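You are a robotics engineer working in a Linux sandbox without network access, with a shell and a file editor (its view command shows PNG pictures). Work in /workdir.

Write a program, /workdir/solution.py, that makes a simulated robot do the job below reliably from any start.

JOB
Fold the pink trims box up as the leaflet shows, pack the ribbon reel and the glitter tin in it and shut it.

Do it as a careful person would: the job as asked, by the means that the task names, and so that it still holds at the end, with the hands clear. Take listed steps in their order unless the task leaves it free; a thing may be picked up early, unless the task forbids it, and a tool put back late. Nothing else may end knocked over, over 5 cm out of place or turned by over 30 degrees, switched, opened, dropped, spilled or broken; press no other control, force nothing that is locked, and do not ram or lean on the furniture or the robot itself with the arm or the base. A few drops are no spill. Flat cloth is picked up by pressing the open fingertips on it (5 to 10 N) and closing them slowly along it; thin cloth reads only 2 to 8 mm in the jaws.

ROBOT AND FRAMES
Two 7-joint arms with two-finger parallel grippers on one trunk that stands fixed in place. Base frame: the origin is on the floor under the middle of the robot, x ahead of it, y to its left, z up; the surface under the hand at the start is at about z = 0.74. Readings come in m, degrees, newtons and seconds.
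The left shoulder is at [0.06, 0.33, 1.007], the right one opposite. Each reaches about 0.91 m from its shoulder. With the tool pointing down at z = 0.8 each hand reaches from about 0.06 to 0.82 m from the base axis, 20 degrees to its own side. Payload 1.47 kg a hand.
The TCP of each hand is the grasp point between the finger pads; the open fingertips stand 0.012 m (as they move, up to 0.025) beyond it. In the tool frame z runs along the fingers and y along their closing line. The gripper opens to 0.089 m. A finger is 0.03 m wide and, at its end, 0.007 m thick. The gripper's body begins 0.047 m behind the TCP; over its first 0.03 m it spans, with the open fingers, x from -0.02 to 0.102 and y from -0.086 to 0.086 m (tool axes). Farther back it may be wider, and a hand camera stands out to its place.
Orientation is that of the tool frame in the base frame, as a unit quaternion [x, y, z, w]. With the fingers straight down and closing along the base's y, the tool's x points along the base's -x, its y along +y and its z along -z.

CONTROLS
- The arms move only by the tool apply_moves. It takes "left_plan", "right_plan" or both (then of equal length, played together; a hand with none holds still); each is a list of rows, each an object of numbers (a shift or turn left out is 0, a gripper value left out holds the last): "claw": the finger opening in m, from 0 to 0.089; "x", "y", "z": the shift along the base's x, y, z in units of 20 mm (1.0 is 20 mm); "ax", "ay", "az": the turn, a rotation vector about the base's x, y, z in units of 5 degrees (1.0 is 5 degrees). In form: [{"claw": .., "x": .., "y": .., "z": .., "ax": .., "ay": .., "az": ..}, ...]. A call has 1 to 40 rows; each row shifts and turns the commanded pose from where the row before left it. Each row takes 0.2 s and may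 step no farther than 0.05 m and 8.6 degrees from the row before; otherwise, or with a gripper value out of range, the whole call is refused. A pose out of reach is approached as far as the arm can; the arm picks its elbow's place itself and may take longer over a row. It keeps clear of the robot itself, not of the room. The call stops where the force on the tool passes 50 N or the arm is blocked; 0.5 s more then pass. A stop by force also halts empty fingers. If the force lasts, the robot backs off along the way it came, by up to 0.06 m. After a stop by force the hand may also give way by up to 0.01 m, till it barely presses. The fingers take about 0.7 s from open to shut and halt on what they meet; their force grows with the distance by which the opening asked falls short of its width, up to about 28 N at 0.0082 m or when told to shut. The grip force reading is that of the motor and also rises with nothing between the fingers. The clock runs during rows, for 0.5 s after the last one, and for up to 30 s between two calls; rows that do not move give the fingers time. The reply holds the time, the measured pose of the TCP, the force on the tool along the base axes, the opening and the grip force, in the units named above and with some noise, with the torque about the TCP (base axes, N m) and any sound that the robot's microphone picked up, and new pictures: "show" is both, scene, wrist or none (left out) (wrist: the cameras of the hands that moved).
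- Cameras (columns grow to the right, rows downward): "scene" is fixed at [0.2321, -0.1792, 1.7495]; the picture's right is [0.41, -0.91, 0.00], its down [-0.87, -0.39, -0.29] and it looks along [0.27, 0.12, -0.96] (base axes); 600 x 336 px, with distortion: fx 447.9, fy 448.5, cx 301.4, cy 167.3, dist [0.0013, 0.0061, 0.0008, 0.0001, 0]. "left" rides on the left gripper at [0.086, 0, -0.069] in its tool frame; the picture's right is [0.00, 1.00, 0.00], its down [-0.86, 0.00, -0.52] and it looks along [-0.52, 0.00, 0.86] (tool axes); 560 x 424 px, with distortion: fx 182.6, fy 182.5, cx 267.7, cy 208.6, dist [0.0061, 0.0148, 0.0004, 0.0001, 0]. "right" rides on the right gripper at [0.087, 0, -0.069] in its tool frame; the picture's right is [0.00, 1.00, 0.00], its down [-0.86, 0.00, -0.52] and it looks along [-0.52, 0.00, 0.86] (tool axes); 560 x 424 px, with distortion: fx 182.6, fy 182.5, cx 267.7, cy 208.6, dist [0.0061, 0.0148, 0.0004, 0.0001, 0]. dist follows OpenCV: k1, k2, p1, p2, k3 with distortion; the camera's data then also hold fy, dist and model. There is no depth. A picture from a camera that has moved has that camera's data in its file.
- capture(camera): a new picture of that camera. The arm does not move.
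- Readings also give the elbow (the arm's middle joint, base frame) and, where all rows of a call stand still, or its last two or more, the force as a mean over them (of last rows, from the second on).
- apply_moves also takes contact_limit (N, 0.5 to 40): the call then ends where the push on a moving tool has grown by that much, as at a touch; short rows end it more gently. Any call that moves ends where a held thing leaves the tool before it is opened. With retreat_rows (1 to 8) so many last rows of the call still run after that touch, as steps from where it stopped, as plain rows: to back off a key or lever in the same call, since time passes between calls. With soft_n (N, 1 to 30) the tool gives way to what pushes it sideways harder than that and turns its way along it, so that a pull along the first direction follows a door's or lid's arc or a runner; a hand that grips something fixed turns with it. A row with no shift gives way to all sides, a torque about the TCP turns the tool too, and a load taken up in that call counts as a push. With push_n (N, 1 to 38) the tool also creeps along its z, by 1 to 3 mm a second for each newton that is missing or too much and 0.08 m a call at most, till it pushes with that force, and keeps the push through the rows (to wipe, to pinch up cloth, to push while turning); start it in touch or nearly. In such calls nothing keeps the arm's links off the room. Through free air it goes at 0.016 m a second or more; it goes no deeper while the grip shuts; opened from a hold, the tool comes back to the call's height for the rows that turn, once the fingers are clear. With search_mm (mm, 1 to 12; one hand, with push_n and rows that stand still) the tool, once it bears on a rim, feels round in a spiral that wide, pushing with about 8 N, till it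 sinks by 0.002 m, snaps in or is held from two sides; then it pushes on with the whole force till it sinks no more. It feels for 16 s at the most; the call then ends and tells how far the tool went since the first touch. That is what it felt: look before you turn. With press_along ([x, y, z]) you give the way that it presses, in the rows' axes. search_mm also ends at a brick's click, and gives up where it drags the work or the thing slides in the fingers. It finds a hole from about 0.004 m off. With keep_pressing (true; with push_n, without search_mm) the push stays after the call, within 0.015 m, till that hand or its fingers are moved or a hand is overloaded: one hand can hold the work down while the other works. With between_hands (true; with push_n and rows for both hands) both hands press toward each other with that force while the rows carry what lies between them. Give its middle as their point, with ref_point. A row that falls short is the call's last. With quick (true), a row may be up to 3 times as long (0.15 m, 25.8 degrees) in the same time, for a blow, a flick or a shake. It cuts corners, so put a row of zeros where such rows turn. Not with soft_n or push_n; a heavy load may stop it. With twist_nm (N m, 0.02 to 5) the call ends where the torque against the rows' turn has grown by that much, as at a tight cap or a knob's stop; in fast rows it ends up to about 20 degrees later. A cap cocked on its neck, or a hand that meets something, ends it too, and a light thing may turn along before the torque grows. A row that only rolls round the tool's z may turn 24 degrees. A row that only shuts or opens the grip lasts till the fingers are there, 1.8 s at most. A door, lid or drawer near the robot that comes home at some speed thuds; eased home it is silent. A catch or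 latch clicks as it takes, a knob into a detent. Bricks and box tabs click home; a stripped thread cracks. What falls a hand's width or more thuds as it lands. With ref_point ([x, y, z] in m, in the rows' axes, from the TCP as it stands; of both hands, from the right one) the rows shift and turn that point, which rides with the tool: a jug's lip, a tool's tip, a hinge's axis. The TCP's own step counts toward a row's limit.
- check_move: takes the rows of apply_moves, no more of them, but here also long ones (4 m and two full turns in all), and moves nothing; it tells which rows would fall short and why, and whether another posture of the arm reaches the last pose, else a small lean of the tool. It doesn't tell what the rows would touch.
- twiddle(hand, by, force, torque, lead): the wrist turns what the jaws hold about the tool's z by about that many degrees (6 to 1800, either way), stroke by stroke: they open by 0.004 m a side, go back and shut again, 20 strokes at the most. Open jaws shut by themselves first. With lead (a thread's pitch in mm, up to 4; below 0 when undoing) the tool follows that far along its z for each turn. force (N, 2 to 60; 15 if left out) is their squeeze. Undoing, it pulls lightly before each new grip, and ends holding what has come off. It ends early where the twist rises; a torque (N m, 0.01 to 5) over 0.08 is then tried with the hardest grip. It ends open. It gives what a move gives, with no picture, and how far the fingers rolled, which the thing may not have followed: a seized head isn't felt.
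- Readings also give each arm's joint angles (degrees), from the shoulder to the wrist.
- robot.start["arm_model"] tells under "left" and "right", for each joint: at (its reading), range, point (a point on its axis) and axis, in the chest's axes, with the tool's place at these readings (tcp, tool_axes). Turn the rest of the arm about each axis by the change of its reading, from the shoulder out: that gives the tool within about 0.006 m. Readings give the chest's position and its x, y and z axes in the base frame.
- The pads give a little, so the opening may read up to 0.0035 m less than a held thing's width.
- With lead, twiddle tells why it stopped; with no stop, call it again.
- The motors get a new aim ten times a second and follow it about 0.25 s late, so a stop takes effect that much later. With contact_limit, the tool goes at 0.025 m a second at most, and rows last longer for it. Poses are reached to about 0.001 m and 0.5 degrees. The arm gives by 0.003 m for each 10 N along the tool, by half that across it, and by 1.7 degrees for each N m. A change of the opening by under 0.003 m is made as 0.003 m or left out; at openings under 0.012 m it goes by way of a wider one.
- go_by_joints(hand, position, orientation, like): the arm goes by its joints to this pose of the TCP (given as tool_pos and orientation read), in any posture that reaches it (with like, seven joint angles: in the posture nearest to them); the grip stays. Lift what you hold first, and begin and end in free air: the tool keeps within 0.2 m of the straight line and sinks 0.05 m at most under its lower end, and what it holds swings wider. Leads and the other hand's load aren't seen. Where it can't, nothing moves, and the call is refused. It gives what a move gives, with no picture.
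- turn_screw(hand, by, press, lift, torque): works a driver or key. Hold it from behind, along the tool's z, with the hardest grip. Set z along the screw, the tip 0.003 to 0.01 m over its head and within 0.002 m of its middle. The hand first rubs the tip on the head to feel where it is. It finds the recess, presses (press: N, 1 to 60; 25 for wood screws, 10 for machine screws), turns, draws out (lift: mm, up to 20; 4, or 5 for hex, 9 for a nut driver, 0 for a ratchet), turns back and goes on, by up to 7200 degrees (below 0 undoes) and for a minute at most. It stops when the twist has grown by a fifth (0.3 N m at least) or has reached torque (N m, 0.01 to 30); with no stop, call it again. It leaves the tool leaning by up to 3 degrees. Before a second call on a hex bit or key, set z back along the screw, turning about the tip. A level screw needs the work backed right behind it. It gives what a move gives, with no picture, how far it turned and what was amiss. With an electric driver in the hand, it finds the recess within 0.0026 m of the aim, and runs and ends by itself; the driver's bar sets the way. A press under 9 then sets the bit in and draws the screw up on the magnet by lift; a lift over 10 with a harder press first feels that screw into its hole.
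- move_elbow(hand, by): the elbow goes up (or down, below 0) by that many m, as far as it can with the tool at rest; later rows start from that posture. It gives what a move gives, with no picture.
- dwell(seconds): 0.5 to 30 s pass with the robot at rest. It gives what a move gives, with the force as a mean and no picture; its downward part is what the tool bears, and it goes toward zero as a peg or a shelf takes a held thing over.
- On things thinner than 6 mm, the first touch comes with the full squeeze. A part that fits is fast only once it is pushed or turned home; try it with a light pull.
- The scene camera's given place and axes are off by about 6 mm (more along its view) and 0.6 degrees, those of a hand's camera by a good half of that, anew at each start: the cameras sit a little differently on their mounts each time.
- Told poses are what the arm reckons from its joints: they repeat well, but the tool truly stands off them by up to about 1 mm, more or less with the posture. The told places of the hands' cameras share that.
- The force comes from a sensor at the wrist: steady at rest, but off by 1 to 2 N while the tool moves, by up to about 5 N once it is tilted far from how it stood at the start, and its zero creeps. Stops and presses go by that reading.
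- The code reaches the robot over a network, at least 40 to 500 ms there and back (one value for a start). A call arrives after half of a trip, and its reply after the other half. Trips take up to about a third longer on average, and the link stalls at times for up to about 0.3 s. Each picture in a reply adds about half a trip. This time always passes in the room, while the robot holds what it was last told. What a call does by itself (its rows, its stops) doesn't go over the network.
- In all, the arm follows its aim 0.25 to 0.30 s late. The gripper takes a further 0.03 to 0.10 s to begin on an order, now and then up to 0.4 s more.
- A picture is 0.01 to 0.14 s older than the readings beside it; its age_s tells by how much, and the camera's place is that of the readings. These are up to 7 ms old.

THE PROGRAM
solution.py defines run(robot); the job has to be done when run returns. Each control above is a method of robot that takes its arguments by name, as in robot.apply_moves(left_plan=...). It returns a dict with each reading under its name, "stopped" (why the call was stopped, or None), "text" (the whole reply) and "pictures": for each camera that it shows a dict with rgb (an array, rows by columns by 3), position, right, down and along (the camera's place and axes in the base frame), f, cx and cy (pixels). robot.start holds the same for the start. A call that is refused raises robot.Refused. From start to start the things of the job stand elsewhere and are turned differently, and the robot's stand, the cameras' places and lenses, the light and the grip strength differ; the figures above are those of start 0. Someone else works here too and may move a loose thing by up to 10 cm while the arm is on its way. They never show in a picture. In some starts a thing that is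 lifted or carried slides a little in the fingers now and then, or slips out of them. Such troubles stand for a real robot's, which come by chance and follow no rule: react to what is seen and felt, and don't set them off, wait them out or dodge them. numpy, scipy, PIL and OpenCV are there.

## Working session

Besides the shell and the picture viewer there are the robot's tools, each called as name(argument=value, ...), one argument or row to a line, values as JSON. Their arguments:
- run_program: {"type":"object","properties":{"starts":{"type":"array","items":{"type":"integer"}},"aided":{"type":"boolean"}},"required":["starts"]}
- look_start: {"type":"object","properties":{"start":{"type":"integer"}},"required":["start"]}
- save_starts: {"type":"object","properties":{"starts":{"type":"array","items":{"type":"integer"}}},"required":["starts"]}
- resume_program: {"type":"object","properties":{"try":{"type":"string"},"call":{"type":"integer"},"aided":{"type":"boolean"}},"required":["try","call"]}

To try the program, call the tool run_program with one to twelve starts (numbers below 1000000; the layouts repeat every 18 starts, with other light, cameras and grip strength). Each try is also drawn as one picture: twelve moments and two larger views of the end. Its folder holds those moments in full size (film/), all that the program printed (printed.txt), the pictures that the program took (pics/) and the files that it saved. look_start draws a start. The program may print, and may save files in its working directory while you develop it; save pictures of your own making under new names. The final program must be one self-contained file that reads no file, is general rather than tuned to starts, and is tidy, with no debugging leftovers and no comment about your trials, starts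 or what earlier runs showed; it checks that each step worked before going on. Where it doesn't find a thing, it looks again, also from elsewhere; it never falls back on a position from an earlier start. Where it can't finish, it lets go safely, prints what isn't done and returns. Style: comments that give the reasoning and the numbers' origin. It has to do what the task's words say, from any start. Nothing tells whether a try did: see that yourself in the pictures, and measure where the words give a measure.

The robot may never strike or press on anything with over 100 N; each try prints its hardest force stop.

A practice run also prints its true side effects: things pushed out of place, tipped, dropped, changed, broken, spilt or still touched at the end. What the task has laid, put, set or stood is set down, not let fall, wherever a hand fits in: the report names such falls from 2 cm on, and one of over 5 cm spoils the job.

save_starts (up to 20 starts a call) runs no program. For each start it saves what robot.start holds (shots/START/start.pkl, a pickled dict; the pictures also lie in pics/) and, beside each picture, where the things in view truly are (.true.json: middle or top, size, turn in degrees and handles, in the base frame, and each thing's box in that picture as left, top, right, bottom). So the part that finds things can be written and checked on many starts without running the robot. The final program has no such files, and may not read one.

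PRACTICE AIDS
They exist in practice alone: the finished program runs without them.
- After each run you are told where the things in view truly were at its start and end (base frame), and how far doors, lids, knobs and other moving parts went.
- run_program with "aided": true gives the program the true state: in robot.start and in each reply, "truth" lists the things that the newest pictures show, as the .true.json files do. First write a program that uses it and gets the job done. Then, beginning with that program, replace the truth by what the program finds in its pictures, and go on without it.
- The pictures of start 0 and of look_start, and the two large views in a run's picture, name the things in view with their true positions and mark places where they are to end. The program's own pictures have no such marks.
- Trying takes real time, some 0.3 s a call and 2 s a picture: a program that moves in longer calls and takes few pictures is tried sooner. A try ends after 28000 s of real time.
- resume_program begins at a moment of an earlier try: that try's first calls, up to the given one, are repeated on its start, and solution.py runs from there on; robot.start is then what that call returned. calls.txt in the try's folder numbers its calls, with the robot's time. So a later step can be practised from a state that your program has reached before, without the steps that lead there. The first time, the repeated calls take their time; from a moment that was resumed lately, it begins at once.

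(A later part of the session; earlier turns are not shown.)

```bash
cd /workdir; cat src/f_bench.py src/e_moves.py
```

```text
from e_moves import *

# ---------------------------------------------------------------------------------------
# What all steps have in common: looking at the box, holding it, and moving it within reach.

ATTEMPTS = 6
DOWN = [0.0, 0.0, -1.0]
EASY = 18.0  # with less to spare than this, the box is first slid to a handier place
# Where the hands look from when a thing is not in the pictures so far.
LOOKOUTS = [((430, -180), U), ((430, 150), U), ((620, -150), -U), ((600, 150), -U), ((380, -380), U)]

# Where the box is held, and which side is pinched there (0: it is pressed down instead).
Hold = namedtuple("Hold", "point side")


class Bench:
    def __init__(self, robot):
        self.rig, self.room = Rig(robot), Room()
        self.planner = Planner(self.rig, self.room)
        self.box = self.board = None
        self.angles = {}  # of the panels that are off the table
        self.outcomes = []  # how the last attempt may have left them, the hoped-for way first
        self.views = []  # from the last survey
        self.pinching = None  # the hand that has a side between its fingers, and that side
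        self.carrying = None  # the hand that has the reel or the tin, and a pose over a place for it
        self.stowed = []  # where in the box things have been set down
        self.attempt = 0
        self.dice = np.random.default_rng(0)

    def angle(self, name):
        return self.angles.get(name, 0)

    def go(self, hand, ways, **options):
        return self.rig.move(hand, [self.box.carry(way) for way in ways], **options)

    def top(self):
        """A height at which a hand passes over the card."""
        return 55 + max(25, *(card_points({**self.angles, **state}, 60)[:, 2].max() for state in ({}, *self.outcomes)))

    def hover(self, way, top=None):
        return raised(way, max(0, (top or self.top()) - underside(way)))

    def put_down(self):
        """Take what is carried to the place meant for it, and lower it until it touches."""
        hand, over = self.carrying
        pose = self.rig.pose(hand)
        if pose.width > DISC_WIDTH - 6:
            self.rig.move(hand, [raised(over, max(0, pose.p[2] - over.p[2])), over], holding=True)
            self.rig.shift(hand, (tip_reach(pose.width) - over.p[2]) * Z, contact_limit=3, holding=True)
            self.rig.shift(hand, 0, pose.width + 12)
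        self.carrying = None

    def let_go(self):
        """Put down what is carried, free the card and send both hands away."""
        if self.carrying:
            self.put_down()
        if self.pinching:
            hand = self.pinching[0]
            self.planner.withdraw(self.top(), keep=hand)
            self.rig.shift(hand, 0, 46, rows=4)
            self.pinching = None
        self.planner.withdraw(self.top())

    # -- looking

    def look_at(self, target, sides, height=300, hands=HANDS, slant=0):
        """A picture of a spot in the room from above, if possible from one of the given sides
        and with the hand leaning by `slant`."""
        height = max(height, self.top() + 110)
        options = [Option([view_way(np.array([*target[:2], 0]), heading(angle), tilt, height)], angle,
                          0.4 * abs(tilt - slant) + 15 * (1 - max(heading(angle) @ side for side in sides)))
                   for angle, tilt in product(range(0, 360, 15), (0, 15, 30))]
        for tries_left in (2, 1, 0):
            choice = self.planner.choose(Place(0, 0, 0), options, hands=hands).work
            self.planner.withdraw(self.top())
            try:
                self.planner.enter(Place(0, 0, 0), choice)
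                return self.rig.view(choice.hand)
            except Miss:
                if not (choice and tries_left):
                    raise
                # The robot's own guard may refuse a pose close to its body; so look from elsewhere.
                options = [option for option in options if abs(wrap(option.detail - choice.option.detail)) > 40]

    def seek(self, what, find, least, views):
        """Find a thing in the views, or else in further ones taken from elsewhere."""
        place, score = find(views)
        for target, side in LOOKOUTS:
            if score >= least:
                break
            SAY('seek', what, np.array(place), '%.2f' % score)  #DEV
            views = [*views[-2:], self.look_at(target, [side])]
            place, score = find(views)
        FOUND(what, place, score, views)  #DEV
        if score < least:
            raise GiveUp(f"the {what} is nowhere to be seen")
        return place

    def look_round(self):
        """Find everything. The flat blank, seen from several sides, also tells how the cameras
        sit on their mounts."""
        self.let_go()
        views = [self.rig.view("scene")]
        box = self.seek("box", lambda views: find_box(views, {}), 0.85, views)
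        for hand, angle in product(HANDS, (0, 120, 240)):
            views.append(self.look_at(box.to_room(60 * V), [heading(angle)], hands=[hand]))
        box = find_box(views[1:], {})[0]
        box, _, share = fit_box(views, box, {}, list(self.rig.cameras.values()), (16, 12, 9, 6, 4, 3, 3))
        SEEN(self, 'calib', box, {}, share, views)  #DEV
        if share < 0.85:
            for camera in self.rig.cameras.values():
                camera.mount = np.zeros(6)
            raise Miss("the pictures of the blank do not agree")
        self.room.leaflet = self.seek("leaflet", find_leaflet, 0.55, views)
        self.note_board(self.seek("board", find_board, 0.8, views))
        self.room.table_front = min(self.board.to_room(rectangle(*BOARD_HALF, 90))[:, 0].min(), box.x - 110)
        self.box = box

    def note_board(self, board, load=DISC_HEIGHT):
        """Hands and box keep clear of the board, and of `load` mm over it."""
        self.board = board
        self.room.blocks["board"] = board, BOARD_HALF, BOARD_TOP + load

    def survey(self):
        """With the hands away, see where the box is and what the last attempt did to it."""
        for _ in range(ATTEMPTS):
            try:
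                self.let_go()
                views = [self.rig.view("scene"), self.look_at(self.box.to_room(50 * V), [self.box.R @ U, self.box.R @ -U])]
                if self.outcomes and "lid" in self.outcomes[0]:  # from above, a raised lid is seen edge on
                    views += [self.look_at(self.box, [self.box.R @ side], 200, slant=30) for side in (U, -U)]
                state, box, fitted, share = recognise(views, self.box, self.angles, self.outcomes or [{}])
                SEEN(self, 'survey', box, fitted, share, views)  #DEV
                if share > 0.7:
                    self.angles.update({name: fitted.get(name, 0) for name in state})
                    self.box, self.outcomes, self.views = box, [], views
                    board, score = find_board(views[:2])  # someone may have moved it
                    if score > 0.85:
                        self.note_board(board)
                    return
                self.box = self.seek("box", lambda views: find_box(views, {**self.angles, **state}), 0.7, views)
            except Miss as miss:
                print(f"While looking at the box: {miss}.")
        raise GiveUp("the box does not look as it should")

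    def glance(self, hand, ignore=9):
        """From just above the work: is the box still there? One close picture may be off by up to
        8 mm where raised card fills it, so shifts below `ignore` are put down to the picture."""
        angles = dict(self.angles)
        if self.pinching:
            angles[named(self.pinching[1]) + " side"] = 90
        views = [self.rig.view(hand)]
        box, fitted, share = max((fit_box(views, self.box, angles, reaches=reaches)
                                  for reaches in ((5, 3, 3), (12, 9, 6, 4, 3))), key=lambda fit: fit[2])
        SEEN(self, 'glance', box, fitted, share, views)  #DEV
        shift = np.subtract(box, self.box)
        size = np.linalg.norm(shift * [1, 1, 2])  # a degree is 2 mm at the rim
        if share < 0.55 or size > 15:
            raise Miss("the box is not where it was")
        if size > ignore:
            # As a rule such a picture is good to 2 mm and a survey to 1, so small shifts count for little.
            self.box = Place(*(self.box + shift * size ** 2 / (size ** 2 + 2.5 ** 2)))

    # -- holding

    def raised_card(self, sweeps):
        card = np.vstack([card_points({**self.angles, **state}, 12) for state in ({}, *sweeps)])
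        return card[card[:, 2] > 12]

    def presses(self, points, sweeps):
        """Ways of pressing on one of the points, clear of the card in the states `sweeps`."""
        poses, top = list(pressing_poses(np.array(points, float))), self.top()
        room = gaps(hand_balls(*zip(*(way[:3] for way, _, _ in poses))), HAND_RADII, self.raised_card(sweeps))
        return [Option([self.hover(way, top), way], Hold(point, 0), 0.12 * tilt + max(0, 20 - 2 * gap))
                for (way, point, tilt), gap in zip(poses, room) if gap > 0]

    def pinches(self, sides, spots, toward, tilts, sweeps=()):
        """Ways of pinching a side at one of the spots (v, z), the hand leaning along it."""
        options, top = [], self.top()
        width = 36 if is_rolled(self.angles) else 56  # once locked, the sides stand upright
        for side in sides:
            card = self.raised_card([{**state, named(side) + " side": 90} for state in ({}, *sweeps)])
            # The fingers straddle their own wall, upright or still leaning outward.
            others = card[card[:, 0] * side < SIDE_HINGE - 14]
            for (v, z), tilt, camera in product(spots, tilts, (V, -V)):
                point, R = np.array([side * SIDE_HINGE, v, z]), lean(toward, tilt) @ upright(camera)
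                wide, shut = tips_at(point + 3 * side * U, R, width), tips_at(point, R, 0, 3)
                balls = hand_balls(*zip(wide[:3], shut[:3]))
                gap = min(gaps(balls[:, :FINGER_BALLS], HAND_RADII[:FINGER_BALLS] - 3, others).min(),
                          gaps(balls[:, FINGER_BALLS:], HAND_RADII[FINGER_BALLS:], card).min())
                if gap > -2:
                    options.append(Option([self.hover(wide, top), wide, shut], Hold(point, side),
                                          0.12 * abs(tilt) + max(0, 10 - 2 * gap)))
        return options

    def press(self, hand, pose, force):
        if self.go(hand, [raised(pose, 62)]) or self.go(hand, [raised(pose, 3)], contact_limit=5):
            raise Miss("the holding hand met something on its way down")
        free = self.rig.force(hand)
        press = dict(push_n=force, keep_pressing=True, press_along=DOWN)
        self.rig.shift(hand, 0, rows=4, **press)
        # A leaning hand also pushes sideways, which would use up the friction; it gives 1 mm for 2 N.
        self.rig.shift(hand, (self.rig.force(hand) - free) * [0.5, 0.5, 0], rows=3, **press)

    def pinch(self, hand, side, wide, shut):
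        if self.go(hand, [raised(wide, 45)]) or self.go(hand, [wide], contact_limit=5):
            raise Miss("the holding hand met something on its way down")
        self.pinching = hand, side
        # The fingertips reach farther as they close, so the hand backs off step by step.
        closing = [Way(wide.p + (shut.p - wide.p) * np.sqrt(part), wide.R, wide.width * (1 - part))
                   for part in (0.2, 0.4, 0.6, 0.75)]
        self.go(hand, [*closing, shut])
        if not 1.5 < self.rig.pose(hand).width < 7:
            raise Miss("the fingers did not get hold of the side")

    def plan(self, works, holds=None, pairing=None, movable=True):
        """Choose how to do a thing; if it is hard to reach, slide the box to a better place first.
        Later attempts add chance to the handicaps, so that they try other ways."""
        def shaken(options):
            return [option._replace(handicap=option.handicap + self.dice.uniform(0, 8 * self.attempt))
                    for option in options]

        top = self.top()
        works = shaken([option._replace(ways=[self.hover(option.ways[0], top), *option.ways]) for option in works])
        holds = holds and shaken(holds)
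        plan = self.planner.choose(self.box, works, holds, pairing)
        if movable and plan.spare < EASY and self.raised_sides():
            best, way_there = plan.spare + 8, None
            for route in self.routes():
                spare = self.planner.choose(route[-1], works, holds, pairing).spare
                SAY('  place', np.array(route[-1]), 'spare %.0f, here %.0f' % (spare, plan.spare))  #DEV
                if spare > best:
                    best, way_there = spare, route
                if best > EASY + 8:
                    break
            if way_there:
                self.drag(way_there)
                plan = self.planner.choose(self.box, works, holds, pairing)
        PLANNED(self, plan)  #DEV
        return plan

    def set_up(self, works, holds=None, pairing=None, press=22, movable=True):
        """Take hold of the box, and bring the working hand over the start of its path."""
        work, hold, _ = self.plan(works, holds, pairing, movable)
        self.planner.withdraw(self.top())
        if hold:
            self.planner.enter(self.box, hold)
            self.glance(hold.hand)
            if hold.option.detail.side:
                self.pinch(hold.hand, hold.option.detail.side, *hold.option.ways[1:])
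            else:
                self.press(hold.hand, hold.option.ways[1], press)
        self.planner.enter(self.box, work)
        # A press shifts the box by up to 6 mm. A pinch does not; but once the walls are locked,
        # the close picture of the lid is the better one.
        refine = hold and (not hold.option.detail.side or is_rolled(self.angles))
        self.glance(work.hand, 0 if refine else 9)
        self.go(work.hand, work.option.ways[:1])
        return work.hand, work.option.detail

    # -- moving the box

    def raised_sides(self):
        return [side for side in (1, -1) if self.angle(named(side) + " side") > 55]

    def clearances(self, places):
        """For rows of x, y and yaw: the gap between the card and the other things."""
        x, y, yaw = np.transpose(places)[:, :, None]
        u, v, z = card_points(self.angles, 30).T
        spots = np.dstack([x + cos(yaw) * u - sin(yaw) * v, y + sin(yaw) * u + cos(yaw) * v, z + 0 * x])
        return self.room.gaps(spots).min(1)

    def routes(self):
        """Clear routes to some different places for the box, the handiest first. By the arms'
        model, all steps are easy with the box square to the robot, 450 mm ahead, its lid 160 mm
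        to the right or 80 mm to the left, and 225 mm or more before the leaflet."""
        square = self.box.yaw - wrap(2 * self.box.yaw) / 2
        places = np.array(list(product(np.arange(self.room.table_front + 110, 660, 15), range(-360, 120, 15),
                                       square + np.array([0, -20, 20, -40, 40]))))
        places = places[self.clearances(places) > 15]
        x, y, yaw = places.T
        cramping = np.maximum(0, 225 + self.room.leaflet.from_room(places * [1, 1, 0])[:, 0])
        costs = np.abs(x - 450) + np.abs(y + 40 + 70 * cos(square)) + 2 * np.abs(yaw - square) + 2 * cramping
        parts = np.linspace(0, 1, 7)[1:, None]
        start = np.array(self.box)
        least = min(8, self.clearances([start])[0])
        for _ in range(14):
            if not np.isfinite(costs).any():
                return
            goal = places[costs.argmin()]
            costs[np.linalg.norm((places - goal) * [1, 1, 2.4], axis=1) < 45] = np.inf
            for bulge in product((0, -20, 20, -45), (0, -25, 25, -55)):
                route = start + (goal - start) * parts + 4 * parts * (1 - parts) * [*bulge, 0]
                if self.clearances(route).min() >= least:
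                    yield [Place(*place) for place in route]
                    break

    def drag(self, route):
        """Take the box by a raised side and slide it along a route."""
        def along(way):
            return [Way(self.box.from_room(place.to_room(way.p)), self.box.R.T @ place.R @ way.R, way.width)
                    for place in route]

        pinches = self.pinches(self.raised_sides(), [(0, 28)], V, (0, -20, 20))
        hand, (side, wide, shut) = self.set_up([
            Option([wide, shut, *along(shut)[1::2], along(above)[-1]], (hold.side, wide, shut), handicap)
            for (above, wide, shut), hold, handicap, _ in pinches], movable=False)
        self.pinch(hand, side, wide, shut)
        self.go(hand, along(raised(shut, 0.5)), step=15, swing=2)
        self.box = route[-1]
        self.survey()

    def until(self, what, done, attempt):
        """Make attempts at a step until it is seen to be done."""
        self.planner.failed = []
        for self.attempt in range(ATTEMPTS):
            if done():
                return
            STEP(self, what)  #DEV
            try:
                attempt()
            except Miss as miss:
                print(f"While trying to {what}: {miss}.")
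                SAY('MISS', miss)  #DEV
                self.planner.failed.append(self.planner.latest)
            if self.box:
                self.survey()
        if not done():
            raise GiveUp(f"{ATTEMPTS} attempts to {what} failed")

#DEV
from devlog import *
from d_plan import *

# ---------------------------------------------------------------------------------------
# The hands' paths, in the box frame. An open finger folds inward under a push on its back
# or its end, so card is pushed either with a pad or with both fingers shut together.


class Edge(namedtuple("Edge", "hinge out length along camera")):
    """A free edge, `length` out from its crease, as one finger of an open hand lifts it.
    `along` is the way of that finger's rear corner, `camera` the side of the hand's camera."""

    def scooping(self, corner, depth, z, tilt, roll, yaw, rows):
        """The pad's front (-1) or rear (1) corner, `depth` in from the edge and z above the table."""
        sense = np.cross(self.out, self.along) @ Z
        R = turn(Z, yaw * sense) @ lean(self.out, tilt) @ lean(self.along, roll) @ upright(self.camera)
        point = self.hinge + (self.length - depth) * self.out + 15 * corner * self.along + z * Z
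        return pad_at(point, R, OPEN, self.out, rows, corner * self.along)

    def beside(self, depth, z):
        """The pad faces the edge, with its front corner lowest and nearest."""
        return self.scooping(-1, depth, z, 6, -3, -5, 3)

    def under(self, depth, z):
        """Card that lies flat offers no gap. But pressed against the edge, the front corner
        lifts it by friction as the finger rolls; the rear corner stays on the table, is then
        turned in under the lifted edge, and takes it on its leaning pad."""
        return [self.scooping(-1, depth, z + 30 * sin(14), 13, 14, -5, 3),
                self.scooping(1, depth + 1, z + 1.3, 22, 14, 3, 2),
                self.scooping(1, depth + 2.5, z + 4, 25, 7, 2, 2)]

    def point(self, angle, radius):
        """A point on the panel's outer face when it stands at an angle."""
        return (self.hinge + self.out * (radius * cos(angle) + CARD / 2 * sin(angle))
                + Z * (CARD / 2 + radius * sin(angle) - CARD / 2 * cos(angle)))

    def carrying(self, angle, rows=1):
        """The pad leans 25 degrees under the edge, with its end a little below it, and keeps
        3 mm of push in hand for the give of the arm."""
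        slope = max(angle, 65)
        inset = min(1, 0.3 + angle / 45) * (6 + 0.06 * self.length)
        end = self.point(angle, self.length) - inset * (cos(slope) * self.out + sin(slope) * Z) - 3 * self.out
        return pad_at(end, lean(self.out, 25) @ upright(self.camera), OPEN, self.out, rows)

    def arc(self, first, last):
        """From the first angle to the last: in steps of 8 mm while the edge is low, then longer."""
        angles = [first]
        while angles[-1] < last:
            step = np.degrees(8 / self.length) if len(angles) < 5 else min(12, np.degrees(28 / self.length))
            angles.append(min(last, angles[-1] + step))
        return [self.carrying(angle) for angle in angles]

    def pressing(self, angle, tilt=10, rows=2):
        """The shut fingers on the outer face, 9 mm from the edge."""
        return tips_at(self.point(angle, self.length - 9), lean(self.out, tilt) @ upright(self.camera), 0, rows)

    def changing_over(self):
        """From carrying the edge, up and round to the outside of it with the fingers shut."""
        outside = self.pressing(35, 15)
        outside = outside._replace(p=outside.p + 14 * self.out)
        return [raised(self.carrying(45), 45), raised(outside, 50)._replace(rows=5), outside]


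def ear_way(side, end, R, angle, rows=2):
    """Shut fingers against an ear that is folded in by an angle, 38 mm from its crease."""
    along = end * V * cos(angle) - side * U * sin(angle)
    normal = side * U * cos(angle) + end * V * sin(angle)
    # The two fingers together are 30 by 22 mm across, and their last 32 mm are beside the ear.
    clear = CARD / 2 + np.abs(normal @ R) @ [15, 11, 16]
    middle = [side * SIDE_HINGE, end * EAR_HINGE, 38] + 38 * along + clear * normal
    return tips_at(middle + 16 * R[:, 2], R, 0, rows)


def on_front_wall(angle, radius):
    return Edge(-WALL_HINGE * V, -V, 0, U, U).point(angle, radius)


def on_inner_wall(angle, radius=40):
    """A point on the inner wall, bent by an angle from the upright front wall. The 7 mm of
    the wall's top take the first 80% of the bend."""
    top = min(90, 0.8 * angle)
    return np.array([0, -WALL_HINGE + 7.2 * sin(top) + radius * sin(angle) - CARD / 2 * cos(angle),
                     WALL_HEIGHT + 1 + 7.2 * cos(top) + radius * cos(angle) + CARD / 2 * sin(angle)])


def jaws_at(front, rear, camera, rows=2):
    """The ends of the two pads at two points, the one before the other."""
    span = rear - front
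    R = lean(-V, np.degrees(np.arctan2(span[2], span[1]))) @ upright(camera)
    return tips_at((front + rear) / 2, R, np.linalg.norm(span), rows)


def creasing_ways(camera, wall):
    """Shut fingers push the straight front wall upright from the angle `wall`, and take the inner
    wall over the ears. Let go, all would spring back; so the rear finger stays on the inner wall
    while the front one opens, passes over the top and comes down before the front wall."""
    def shut(point, angle, tilt):
        # The shut fingers are 10 mm thick at their end, and 22 mm from 6 mm above it.
        facing = np.array([0, -cos(angle), sin(angle)])
        clear = max(5 * abs(cos(angle + tilt)), 11 * abs(cos(angle + tilt)) - 6 * abs(sin(angle + tilt)))
        return tips_at(point + clear * facing, lean(-V, tilt) @ upright(camera), 0, 2)

    ways = [shut(on_front_wall(wall, 111) - [0, 11, 16], -20, 20)]
    ways += [shut(on_front_wall(angle, 94), angle - 90, tilt) for angle, tilt in ((max(60, wall), 20), (75, 20), (90, 10))]
    ways += [shut(on_inner_wall(angle, 39), angle, tilt) for angle, tilt in (
        (25, 5), (50, 5), (70, 0), (90, 0), (105, 0), (120, 0), (135, -4), (150, -8), (150, -8), (135, -12), (122, -17), (110, -22))]
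    return ways + [pad_at(on_inner_wall(110, 37), lean(-V, tilt) @ upright(camera), width, V, 2) for tilt, width in (
        (-22, 14), (-22, 26), (-22, 38), (-22, 50), (-20, 60), (-5, 60), (10, 60), (25, 58))]


def roof_ways(camera, wall):
    """For a wall that was creased before and stands like a roof, leaning out at the angle `wall`:
    the open hand comes over its ridge and stands it upright with the front pad."""
    R = lean(-V, 40) @ upright(camera)
    start = pad_at(on_front_wall(wall, 36) - 12 * (cos(40) * V + sin(40) * Z), R, OPEN, -V)
    ways = [start._replace(p=start.p - 45 * R[:, 2]), start]
    ways += [pad_at(on_front_wall(angle, 38), R, OPEN, -V, 4) for angle in np.linspace(wall, 90, 4)]
    return ways + [jaws_at(on_front_wall(90, low), on_inner_wall(angle), camera, 8)
                   for angle, low in ((55, 26), (80, 20), (100, 13))]


def closing_ways(camera):
    """The jaws close the two walls like a book."""
    return [*(jaws_at(on_front_wall(90, low), on_inner_wall(angle, radius), camera, 3)
              for angle, radius, low in ((112, 39, 12), (124, 41, 9), (136, 44, 5))), astride(camera, 35, 3)]


def astride(camera, width, rows=2):
    """The jaws round the foot of the rolled wall, 2.5 mm above the base; the front pad stays at
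    the wall, whose three layers (wall, ears, inner wall) stop them."""
    front = on_front_wall(90, CARD + 1)
    return jaws_at(front, front + max(width, 3 * CARD) * V, camera, rows)._replace(width=width)


def aside(ways, u, tilt, v=0):
    """The same poses shifted by u and v, leaning along the front wall about a corner of the tips."""
    return [tips_at(way.p + tip_reach(way.width) * way.R[:, 2] + [u, v, 15 * abs(sin(tilt))],
                    lean(U, tilt) @ way.R, way.width, way.rows) for way in ways]


def on_lid(angle, radius, depth=-CARD / 2, wall=90):
    """A point `radius` from the lid's crease and `depth` under it, with the back wall at `wall`."""
    slope = wall + angle
    return np.array([0, WALL_HINGE + WALL_HEIGHT * cos(wall) + radius * cos(slope) - depth * sin(slope),
                     CARD / 2 + WALL_HEIGHT * sin(wall) + radius * sin(slope) + depth * cos(slope)])


def lid_way(camera, angle, radius, tilt, width=OPEN, rows=2, wall=90):
    """The rear finger's pad on the outside of the lid, the hand leaning to the front."""
    return pad_at(on_lid(angle, radius, wall=wall), lean(-V, tilt) @ upright(camera), width, V, rows)


def swing_way(camera, wall, angle):
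    """That pad near the edge of a lid that is still steep. The hand leans with the lid, so
    that the other finger stays off the flap."""
    return lid_way(camera, angle, 119, np.clip((wall + angle) / 2 - 55, -25, 10), wall=wall)


def tuck_way(camera, angle, flap=128):
    """One pad on the lid and the other on its flap. From 100 degrees on the flap passes inside
    the front wall; the rest allows for the give of the card and of the pads."""
    radius = np.interp(flap, (60, 95, 128), (36, 33, 28))
    return jaws_at(on_lid(angle, 134.5 + radius * cos(flap), radius * sin(flap)), on_lid(angle, 95), camera)


def pressing_poses(points):
    """Poses of a shut hand whose fingertips rest on the given points, leaning every way."""
    for point, tilt, toward, camera in product(points, (20, 32, 44), range(0, 360, 30), range(0, 360, 45)):
        R = lean(heading(toward), tilt) @ upright(heading(camera))
        # The two shut fingertips make a face of 30 by 10 mm, which touches with its lowest corner.
        low = R @ [-15 * np.sign(R[2, 0].round(3)), -5 * np.sign(R[2, 1].round(3)), 0]
        yield tips_at(point - low, R, 0), point, tilt


def view_way(target, side, tilt, height):
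    """A hand's camera above a target, to the given side of it. The fingers hide what lies more
    than 40 degrees ahead of straight down and the picture ends 18 degrees behind, so the target
    is put 15 degrees ahead."""
    R = lean(side, tilt) @ upright(side)
    eye = target + height * Z + side * height * np.tan(np.radians(15 + tilt))
    return Way(eye - R @ CAMERA_MOUNT, R, OPEN)
```

```bash
cd /workdir; cat src/a_geom.py src/devlog.py src/c_rig.py
```

```text
import re
from collections import namedtuple
from functools import partial
from itertools import product

import cv2
import numpy as np
from scipy.spatial.transform import Rotation

# Lengths are in mm and angles in degrees; metres appear only where the robot is addressed.
# Two frames are used, both with z = 0 on the table: the room (the robot's base axes) and
# the box (origin in the middle of its base, U along the front wall, V toward the lid).
U, V, Z = np.eye(3)
TABLE = 740.0
HANDS = ("left", "right")
OPEN = 89.0


class Miss(Exception):
    """An attempt that went wrong and can be made again."""


class GiveUp(Exception):
    """A step that cannot be completed; the text says which."""


def other(hand):
    return HANDS[hand == "left"]


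def unit(vector):
    return np.asarray(vector, float) / np.linalg.norm(vector)


def sin(degrees):
    return np.sin(np.radians(degrees))


def cos(degrees):
    return np.cos(np.radians(degrees))


def wrap(degrees):
    return (degrees + 180) % 360 - 180


def heading(degrees):
    return np.array([cos(degrees), sin(degrees), 0.0])


def turn(axis, degrees):
    return Rotation.from_rotvec(unit(axis) * degrees, degrees=True).as_matrix()


def lean(toward, degrees):
    """The rotation that tips an upright hand's wrist toward a level direction."""
    return turn(np.cross(Z, toward), degrees)


def upright(camera):
    """Tool axes with the fingers straight down and the camera on the given side."""
    return np.column_stack([camera, np.cross(-Z, camera), -Z])


def tip_reach(width):
    """How far the fingertips stand beyond the TCP: they swing on a 55 mm crank."""
    return -29.9 + 55 * np.sqrt(1 - ((width - 18) / 110) ** 2)


# A pose of a hand: TCP, tool axes, opening, and the least number of rows to take to it.
Way = namedtuple("Way", "p R width rows", defaults=[1])


def tips_at(point, R, width, rows=1, offset=(0, 0)):
    """The pose that puts the middle between the fingertips (plus a tool x, y offset) at a point."""
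    return Way(np.asarray(point, float) - R @ [*offset, tip_reach(width)], R, width, rows)


def pad_at(point, R, width, side, rows=1, corner=np.zeros(3)):
    """The pose that puts the end of the pad of the finger on `side` at a point: the middle
    of that 30 mm edge, or its corner in the direction `corner`."""
    offset = 15 * np.sign(R[:, 0] @ corner), width / 2 * np.sign(R[:, 1] @ side)
    return tips_at(point, R, width, rows, offset)


def raised(way, by):
    return way._replace(p=way.p + by * Z, rows=1)


class Place(namedtuple("Place", "x y yaw")):
    """Where a thing lies on the table."""

    @property
    def R(self):
        c, s = cos(self.yaw), sin(self.yaw)
        return np.array([[c, -s, 0], [s, c, 0], [0, 0, 1]])

    def to_room(self, points):
        return np.asarray(points, float) @ self.R.T + [self.x, self.y, 0]

    def from_room(self, points):
        return (np.asarray(points, float) - [self.x, self.y, 0]) @ self.R

    def carry(self, way):
        return way._replace(p=self.to_room(way.p), R=self.R @ way.R)


# ---------------------------------------------------------------------------------------
# The blank, as measured on its pictures. The card is 3 mm thick and folds about its middle.

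CARD = 3.0
SIDE_HINGE, SIDE_EDGE = 91.5, 145.0
EAR_HINGE = 68.0
WALL_HINGE, WALL_HEIGHT = 71.5, 53.3
FRONT_EDGE = 183.0
WING_HINGE, WING_EDGE = 87.0, 132.6
FLAP_HINGE, FLAP_EDGE = 257.8, 303.0

# A panel hangs on its parent by a crease through `hinge`; `out` points away from the crease.
Panel = namedtuple("Panel", "parent hinge out outline")


def mirrored(half):
    return half + [(-u, v) for u, v in half[::-1]]


def make_panels():
    panels = {
        "base": Panel(None, (0, 0), V, mirrored([(91.5, -71.5), (91.5, 71.5)])),
        "front wall": Panel("base", (0, -71.5), -V, mirrored([(93, -124.3), (93, -71.5)])),
        "wall top": Panel("front wall", (0, -124.3), -V, mirrored([(93, -131.5), (93, -124.3)])),
        "inner wall": Panel("wall top", (0, -131.5), -V, mirrored(
            [(35, -183.3), (35, -186.4), (66, -186.4), (66, -183.3), (86.5, -183.3), (89.4, -131.5)])),
        "back wall": Panel("base", (0, 71.5), V, mirrored([(92, 71.5), (92, 124.8)])),
        "lid": Panel("back wall", (0, 124.8), V, mirrored([(87, 124.8), (87, 257.8)])),
        "lid flap": Panel("lid", (0, 257.8), V, mirrored([(82.5, 257.8), (71.2, 303)])),
    }
    ear = [(94.5, 68), (143.3, 68), (143.3, 108.5), (133.5, 129.1), (94.5, 129.1)]
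    wing = [(87, 130), (109.5, 143), (123.5, 161), (132.6, 181), (132.6, 234.5), (87, 252)]
    for s, name in ((1, "right"), (-1, "left")):
        panels[name + " side"] = Panel("base", (s * 91.5, 0), s * U, [
            (s * 91.5, -68), (s * 145, -68), (s * 145, 68), (s * 91.5, 68)])
        panels[name + " lid wing"] = Panel("lid", (s * 87, 0), s * U, [(s * u, v) for u, v in wing])
        for e, end in ((1, "back"), (-1, "front")):
            panels[f"{name} {end} ear"] = Panel(
                name + " side", (0, e * 68), e * V, [(s * u, e * v) for u, v in ear])
    return panels


PANELS = make_panels()
# The rolled front wall locks itself and the sides, at these angles by its outline.
ROLLED = {"front wall": 88, "wall top": 82, "inner wall": 97,
          "left side": 90, "right side": 90, "left front ear": 90, "right front ear": 90}


def named(sign):
    return "right" if sign > 0 else "left"


def is_rolled(angles):
    return angles.get("inner wall", 0) > 85


def fold(angles):
    """For each panel, the rotation and shift that take it from the flat blank to its place."""
    frames = {}
    for name, panel in PANELS.items():
        R, shift = frames.get(panel.parent, (np.eye(3), np.zeros(3)))
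        angle = angles.get(name, 0)
        if angle:
            hinge = np.array([*panel.hinge, CARD / 2])
            bend = turn(np.cross(panel.out, Z), angle)
            R, shift = R @ bend, R @ (hinge - bend @ hinge) + shift
        frames[name] = R, shift
    return frames


def along_outline(outline, spacing):
    """Points at most `spacing` apart round a closed outline."""
    corners = np.array(outline, float)
    return np.vstack([np.linspace(a, b, int(np.linalg.norm(b - a) / spacing) + 1, endpoint=False)
                      for a, b in zip(corners, np.roll(corners, -1, 0))])


def card_points(angles, spacing=15):
    """Points on the rims of all panels, in the box frame."""
    points = []
    for name, (R, shift) in fold(angles).items():
        rim = along_outline(PANELS[name].outline, spacing)
        points.append(np.column_stack([rim, np.full(len(rim), CARD / 2)]) @ R.T + shift)
    return np.vstack(points)
import time,pickle,json,os
from e_moves import *
PIV={'':(0,0),'left side':(-91.5,0),'right side':(91.5,0),'back wall':(0,71.5),'front wall':(0,-71.5),'inside':(0,2),'lid':(0,124.8),'lid flap':(0,257.8),'wall top':(0,-124.3),'inner wall':(0,-131.5)}
def tplace(T):
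    A=[];B=[]
    for n,p in PIV.items():
        if n in T:
            q=T[n]; c=q.get('pivot') or q.get('centre') or q.get('top')
            if abs(p[1])>100 and c[2]>0.743: continue
            A.append(p); B.append(np.array(c[:2])*1000)
    if len(A)<3:
        q=T.get(''); return q and Place(q['centre'][0]*1000,q['centre'][1]*1000,q['yaw'])
    A=np.array(A)@[1,1j]; B=np.array(B)@[1,1j]
    th=np.angle(((B-B.mean())*(A-A.mean()).conj()).sum()); o=B.mean()-np.exp(1j*th)*A.mean()
    return Place(o.real,o.imag,np.degrees(th))
def tdict(*ts): return {q['name'].replace('pink trims box','').strip():q for t in ts for q in (t or [])}
T0=time.time()
def SEEN(job,what,box,fitted,share,views):
    T=tdict(*[getattr(v,'truth',None) for v in views]); B=tplace(T)
    ab=lambda n:''.join(w[0] for w in n.split()).upper() if ' ' in n else n
    o='%s %.0f %.0f %.1f share %.2f/%d'%(what,*box,share,len(LAST['misses']))
    if B: o+=' err%s %.1f'%(B.from_room([box.x,box.y,0])[:2],wrap(box.yaw-B.yaw))
    if what!='glance': o+=' | '+' '.join('%s=%s/%s'%(ab(n),'%.0f'%fitted[n] if n in fitted else '-','%.0f'%T[n]['now'] if n in T and 'now' in T[n] else '?') for n in PANELS if n in fitted or abs(T.get(n,{}).get('now',0))>1.5)
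    if what=='survey' and job.outcomes:
        i=np.argsort(-LAST['scores'])[:3]; o+=' | best '+' '.join('%s:%.0f'%('/'.join('%d'%a for a in LAST['states'][k].values()),LAST['scores'][k]-LAST['scores'][0]) for k in i)
    SAY(o)
    if Dev.keep: keep(job,what,views)
def PLANNED(job,plan):
    work,hold,spare=plan
    if not work: return SAY('plan none')
    d=work.option.detail
    o='plan %s %s score %.0f spare %.0f'%(work.hand,('hinge%s along%s cam%s'%(d.hinge[:2],d.along[:2],d.camera[:2]) if isinstance(d,Edge) else ''),job.planner.score,spare)
    if hold: w=hold.option.ways[-1]; o+=' hold %s z%s x%s'%(hold.option.detail.point,(w.R[:,2]*100).round(),(w.R[:,0]*100).round())
    SAY(o)
def FOUND(what,place,score,views):
    if what.split()[0] in('ribbon','glitter'): return
    T=tdict(*[getattr(v,'truth',None) for v in views]); q=[q for n,q in T.items() if n and what in n]
    o='found %s %s %.2f'%(what,np.array(place),score)
    if q and what not in('box','leaflet'): q=q[0]; o+=' err %s true z %.0f tilt %s'%(np.array(place[:2])-np.array(q['centre'][:2])*1000,q['centre'][2]*1000-740,q.get('tilt'))
    SAY(o)
def disc_text(spots,T):
    o=''
    for place,score in DISCS[-2:]:
        if place is None: continue
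        near=[(np.linalg.norm(np.array(T[n]['centre'][:2])*1000-place[:2]),n) for n in('ribbon reel','glitter tin') if n in T]
        e,n=min(near) if near else (999,'? ?')
        o+=' %.2f:%s'%(score,'%s~%.1f'%(n.split()[1],e) if e<25 else 'NONE(%d,%d)'%place[:2])
    if len(spots)==2 and 'ribbon reel' in T and np.linalg.norm(np.array(T['ribbon reel']['centre'][:2])*1000-spots[0][:2])>25: o+=' ORDER'
    DISCS.clear(); return o
def FOUND_DISCS(what,spots,views):
    SAY('discs',what,len(spots),disc_text(spots,tdict(*[getattr(v,'truth',None) for v in views])))
    if Dev.keep: keep(Dev.job,'discs_'+what,views)
def END(job):
    SAY('===== end real %.0f sim %.0f'%(time.time()-T0,job.rig.reading['time']))
def keep(job,what,views):
    os.makedirs('seen',exist_ok=True)
    pickle.dump(dict(what=what,box=job.box and tuple(job.box),angles=dict(job.angles),outcomes=job.outcomes,pinching=job.pinching,views=[v.raw for v in views],cams={n:(c.mount,c.grey) for n,c in job.rig.cameras.items()}),open('seen/%03d_%s.pkl'%(Dev.n,what),'wb'))
Dev.step=None; Dev.resume=None
Dev.first=lambda steps:[w for w,_,_ in steps].index(Dev.step) if Dev.step else 0
def STEP(job,what):
    SAY('=====',what,job.attempt,'real %.0f sim %.0f'%(time.time()-T0,job.rig.reading['time']))
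    save(job,what)
    if Dev.stop and Dev.stop in what or job.attempt>=Dev.tries: raise GiveUp('dev stop')
def save(job,what):
    os.makedirs('state',exist_ok=True)
    st={k:v for k,v in vars(job).items() if k not in('rig','planner','room','views')}
    pickle.dump(dict(step=what,job=st,room=vars(job.room),out=job.planner.out,aim=job.rig.aim,clicks=job.rig.clicks,cams={n:(c.mount,c.grey) for n,c in job.rig.cameras.items()},reading={k:v for k,v in job.rig.reading.items() if k not in('pictures','truth')},model=Dev.model),open('state/%03d.pkl'%Dev.n,'wb'))
Dev.offset=None; Dev.slow=False; Dev.tries=9; Dev.keep=True; Dev.scan=False; Dev.stop=None; Dev.model=None
class Spy:
    """counts calls, remembers truth"""
    def __init__(s,robot,state=None):
        s._r=robot; s.Refused=robot.Refused; s.start=dict(robot.start)
        if state: s.start={**state['reading'],**state['model']}
        Dev.model={k:s.start[k] for k in('arm_model','chest axes','chest position')}
    def __getattr__(s,n):
        f=getattr(s._r,n)
        def g(**k):
            Dev.n+=1
            r=f(**k)
            if r.get('pictures'): Dev.new=tdict(r.get('truth')); Dev.last=r
            return r
        return g
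_view=Rig.view
def view(self,name,picture=None):
    picture=picture or self.robot.capture(camera=name)['pictures'][name]
    if name not in self.cameras and name in getattr(Dev,'cams',{}):
        c=self.cameras[name]=Camera(name,picture); c.mount,c.grey=Dev.cams[name]
    v=_view(self,name,picture); v.truth=Dev.last.get('truth'); v.name=name
    p=dict(picture); p['png']=cv2.imencode('.png',p.pop('rgb'))[1]
    v.raw=dict(cam=name,pic=p,truth=v.truth,balls=np.vstack([np.column_stack([self.arms[h].balls(self.joints(h),self.pose(h).width)[0],ARM_RADII]) for h in HANDS]))
    return v
Rig.view=view
def make(Job,robot):
    import glob
    if isinstance(Dev.resume,str):
        fs=[f for f in glob.glob('/workdir/runs/%s*/state/*.pkl'%Dev.resume) for r in [pickle.load(open(f,'rb'))['reading']] if abs(r['time']-robot.start['time'])<40 and np.abs(np.subtract(r['right_joint angles']+r['left_joint angles'],robot.start['right_joint angles']+robot.start['left_joint angles'])).max()<1]
        f=min(fs,key=lambda f:abs(pickle.load(open(f,'rb'))['reading']['time']-robot.start['time'])); Dev.resume=f.split('/')[3],int(f[-7:-4])
    run,call=Dev.resume or (None,0)
    st=pickle.load(open(glob.glob('/workdir/runs/%s/state/%03d.pkl'%(run,call))[0],'rb')) if run else None
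    Dev.n=call; job=Dev.job=Job(Spy(robot,st))
    if st:
        vars(job).update(st['job']); vars(job.room).update(st['room']); job.planner.out=st['out']; job.rig.aim=st['aim']; job.rig.clicks=st['clicks']; Dev.cams=st['cams']; Dev.step=st['step'].replace('crease the inner wall','roll the inner wall over')
    return job
from b_sight import *

# ---------------------------------------------------------------------------------------
# Moving the hands.

ROW_KEYS = ("x", "y", "z", "ax", "ay", "az")
SHIFT_UNIT, TURN_UNIT = 20.0, 5.0


class Rig:
    """The robot in room coordinates, with a record of the poses last asked of it."""

    def __init__(self, robot):
        self.robot = robot
        self.reading = robot.start
        self.arms = {hand: Arm(robot.start, hand) for hand in HANDS}
        self.aim = {hand: self.pose(hand) for hand in HANDS}
        self.cameras = {}
        self.clicks = 0

    def pose(self, hand):
        p = np.array(self.reading[hand + "_tool_pos"]) * 1000 - TABLE * Z
        R = Rotation.from_quat(self.reading[hand + "_orientation"]).as_matrix()
        return Way(p, R, float(np.clip(self.reading[hand + "_width"] * 1000, 0, OPEN)))

    def force(self, hand):
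        return np.array(self.reading[hand + "_wrist_force"])

    def joints(self, hand):
        return np.array(self.reading[hand + "_joint angles"])

    def note(self, reading):
        self.reading = reading
        self.clicks += sum(line.count("click") for line in reading["text"].splitlines() if "heard" in line)

    def view(self, name, picture=None):
        picture = picture or self.robot.capture(camera=name)["pictures"][name]
        if name not in self.cameras:
            self.cameras[name] = Camera(name, picture)
        balls = [np.column_stack([self.arms[hand].balls(self.joints(hand), self.pose(hand).width)[0], ARM_RADII])
                 for hand in HANDS]
        return View(self.cameras[name], picture, np.vstack(balls))

    def rows(self, hand, ways, step, swing):
        """Rows through the poses, each with the number of the pose it leads to. The robot keeps
        two decimals, so the rows are rounded here and what is lost is carried on to the next."""
        p, R, width = self.aim[hand][:3]
        rows = []
        for number, way in enumerate(ways):
            p0, R0 = p, R
            spin = Rotation.from_matrix(way.R @ R0.T).as_rotvec(degrees=True)
            count = int(max(way.rows, np.ceil(np.linalg.norm(way.p - p0) / step),
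                            np.ceil(np.linalg.norm(spin) / swing)))
            for part in np.arange(1, count + 1) / count:
                goal = Rotation.from_rotvec(spin * part, degrees=True) * Rotation.from_matrix(R0 @ R.T)
                shift = np.round((p0 + (way.p - p0) * part - p) / SHIFT_UNIT, 2)
                twist = np.round(goal.as_rotvec(degrees=True) / TURN_UNIT, 2)
                p = p + shift * SHIFT_UNIT
                R = Rotation.from_rotvec(twist * TURN_UNIT, degrees=True).as_matrix() @ R
                row = dict(zip(ROW_KEYS, map(float, [*shift, *twist])))
                if abs(way.width - width) > 0.6:
                    row["claw"] = round(float(np.clip(way.width, 0, OPEN)) / 1000, 4)
                rows.append((row, number))
            width = way.width
        return rows, Way(p, R, width)

    def move(self, hand, ways, step=35, swing=8, holding=False, **options):
        """Take a hand through poses. Tells whether a touch that was asked for ended the move;
        any other stop is a Miss."""
        for _ in range(12):
            rows, end = self.rows(hand, ways, step, swing)
            for first in range(0, len(rows), 40):
                plan = [row for row, _ in rows[first:first + 40]]
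                self.note(self.robot.apply_moves(**{hand + "_plan": plan}, **options))
                LOG(self, hand, end, options)  #DEV
                text = self.reading["text"]
                if self.reading["stopped"] or "out of reach" in text:
                    break
            else:
                # A hand that presses finds its own depth.
                self.aim[hand] = self.pose(hand)._replace(width=end.width) if "push_n" in options else end
                return False
            self.aim[hand] = self.pose(hand)
            if "as much as was asked" in text:
                self.aim[hand] = self.aim[hand]._replace(width=end.width)
                return True
            # Card that pries at empty fingers passes for a held thing that is lost again.
            row = re.search(r"stopped in row (\d+)", text)
            if holding or "left the tool" not in text or not row:
                break
            ways = ways[rows[min(first + int(row[1]), len(rows)) - 1][1]:]
        raise Miss(f"the {hand} hand was stopped: {self.reading['stopped'] or 'out of reach'}")

    def shift(self, hand, by, width=None, rows=1, **options):
        aim = self.aim[hand]
        return self.move(hand, [Way(aim.p + by, aim.R, aim.width if width is None else width, rows)], **options)

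    def jump(self, hand, way, joints):
        """Go to a pose by the joints, in the given posture."""
        try:
            self.note(self.robot.go_by_joints(
                hand=hand, position=[float(v) for v in (way.p + TABLE * Z) / 1000],
                orientation=[float(v) for v in Rotation.from_matrix(way.R).as_quat()],
                like=[float(v) for v in joints]))
        except self.robot.Refused as refusal:
            raise Miss(f"the {hand} arm found no way: {refusal}") from None
        LOG(self, hand, way, {'like': joints})  #DEV
        if self.reading["stopped"]:
            self.aim[hand] = self.pose(hand)
            raise Miss(f"the {hand} arm was stopped: {self.reading['stopped']}")
        self.aim[hand] = way._replace(width=self.aim[hand].width)

    def wait(self, seconds):
        for part in np.diff(np.append(np.arange(0, seconds, 30), seconds)):
            self.note(self.robot.dwell(seconds=float(part)))

#DEV
class Dev:
    n=0; job=None; loud=False; tag=''; truth={}; new={}; file=None
np.set_printoptions(precision=1,suppress=True,linewidth=200)
def SAY(*a):
    if Dev.file is None: Dev.file=open('dev.txt','w',buffering=1)
    print('#%d'%Dev.n,*a,file=Dev.file)
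def ANGLES(T=None):
    T=Dev.new if T is None else T
    ab=lambda n:''.join(w[0] for w in n.split()).upper() if ' ' in n else n
    b=T.get('')
    return ' '.join('%s=%.0f'%(ab(n),q['now']) for n,q in sorted(T.items()) if abs(q.get('now',0))>0.9)+(' tilt%d'%b['tilt'] if b and b.get('tilt') else '')
def LOG(rig,hand,end,options):
    r=rig.reading
    ex=[l for l in r['text'].split('\n') if not l.startswith(('time','left_','right_','chest','left joints allow','right joints allow','stops so far'))]
    w=rig.pose(hand); B=Dev.job.box if Dev.job and Dev.job.box else Place(0,0,0)
    o='  %s tip%s e%s F%s w%.0f'%(hand[0],B.from_room(w.p+w.R[:,2]*tip_reach(w.width)),(w.p-end.p)@B.R,rig.force(hand)@B.R,w.width)
    open('joints.txt','a').write('%d %s %s %s\n'%(Dev.n,hand,'J' if 'like' in options else 'M',' '.join(map(str,rig.joints(hand)))))
    if 'like' in options:
        d=np.abs(options['like']-rig.joints(hand)).max()
        o='  %s jump %s'%(hand[0],rig.joints(hand).round().astype(int))+(' LIKE %s'%np.round(options['like']).astype(int) if d>25 else '')
    if 'show' in options:
        import devlog; t=devlog.tplace(Dev.new)
        o+=' '+ANGLES()+(' box%s'%B.from_room([t.x,t.y,0])[:2] if t else '')
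    if ex: o+=' :: '+' '.join(ex).replace('the force on the tool changed by as much as was asked; the commanded pose now lies on the row\'s line, as far along as the tool got','TOUCH')[:200]
    SAY(o)
```

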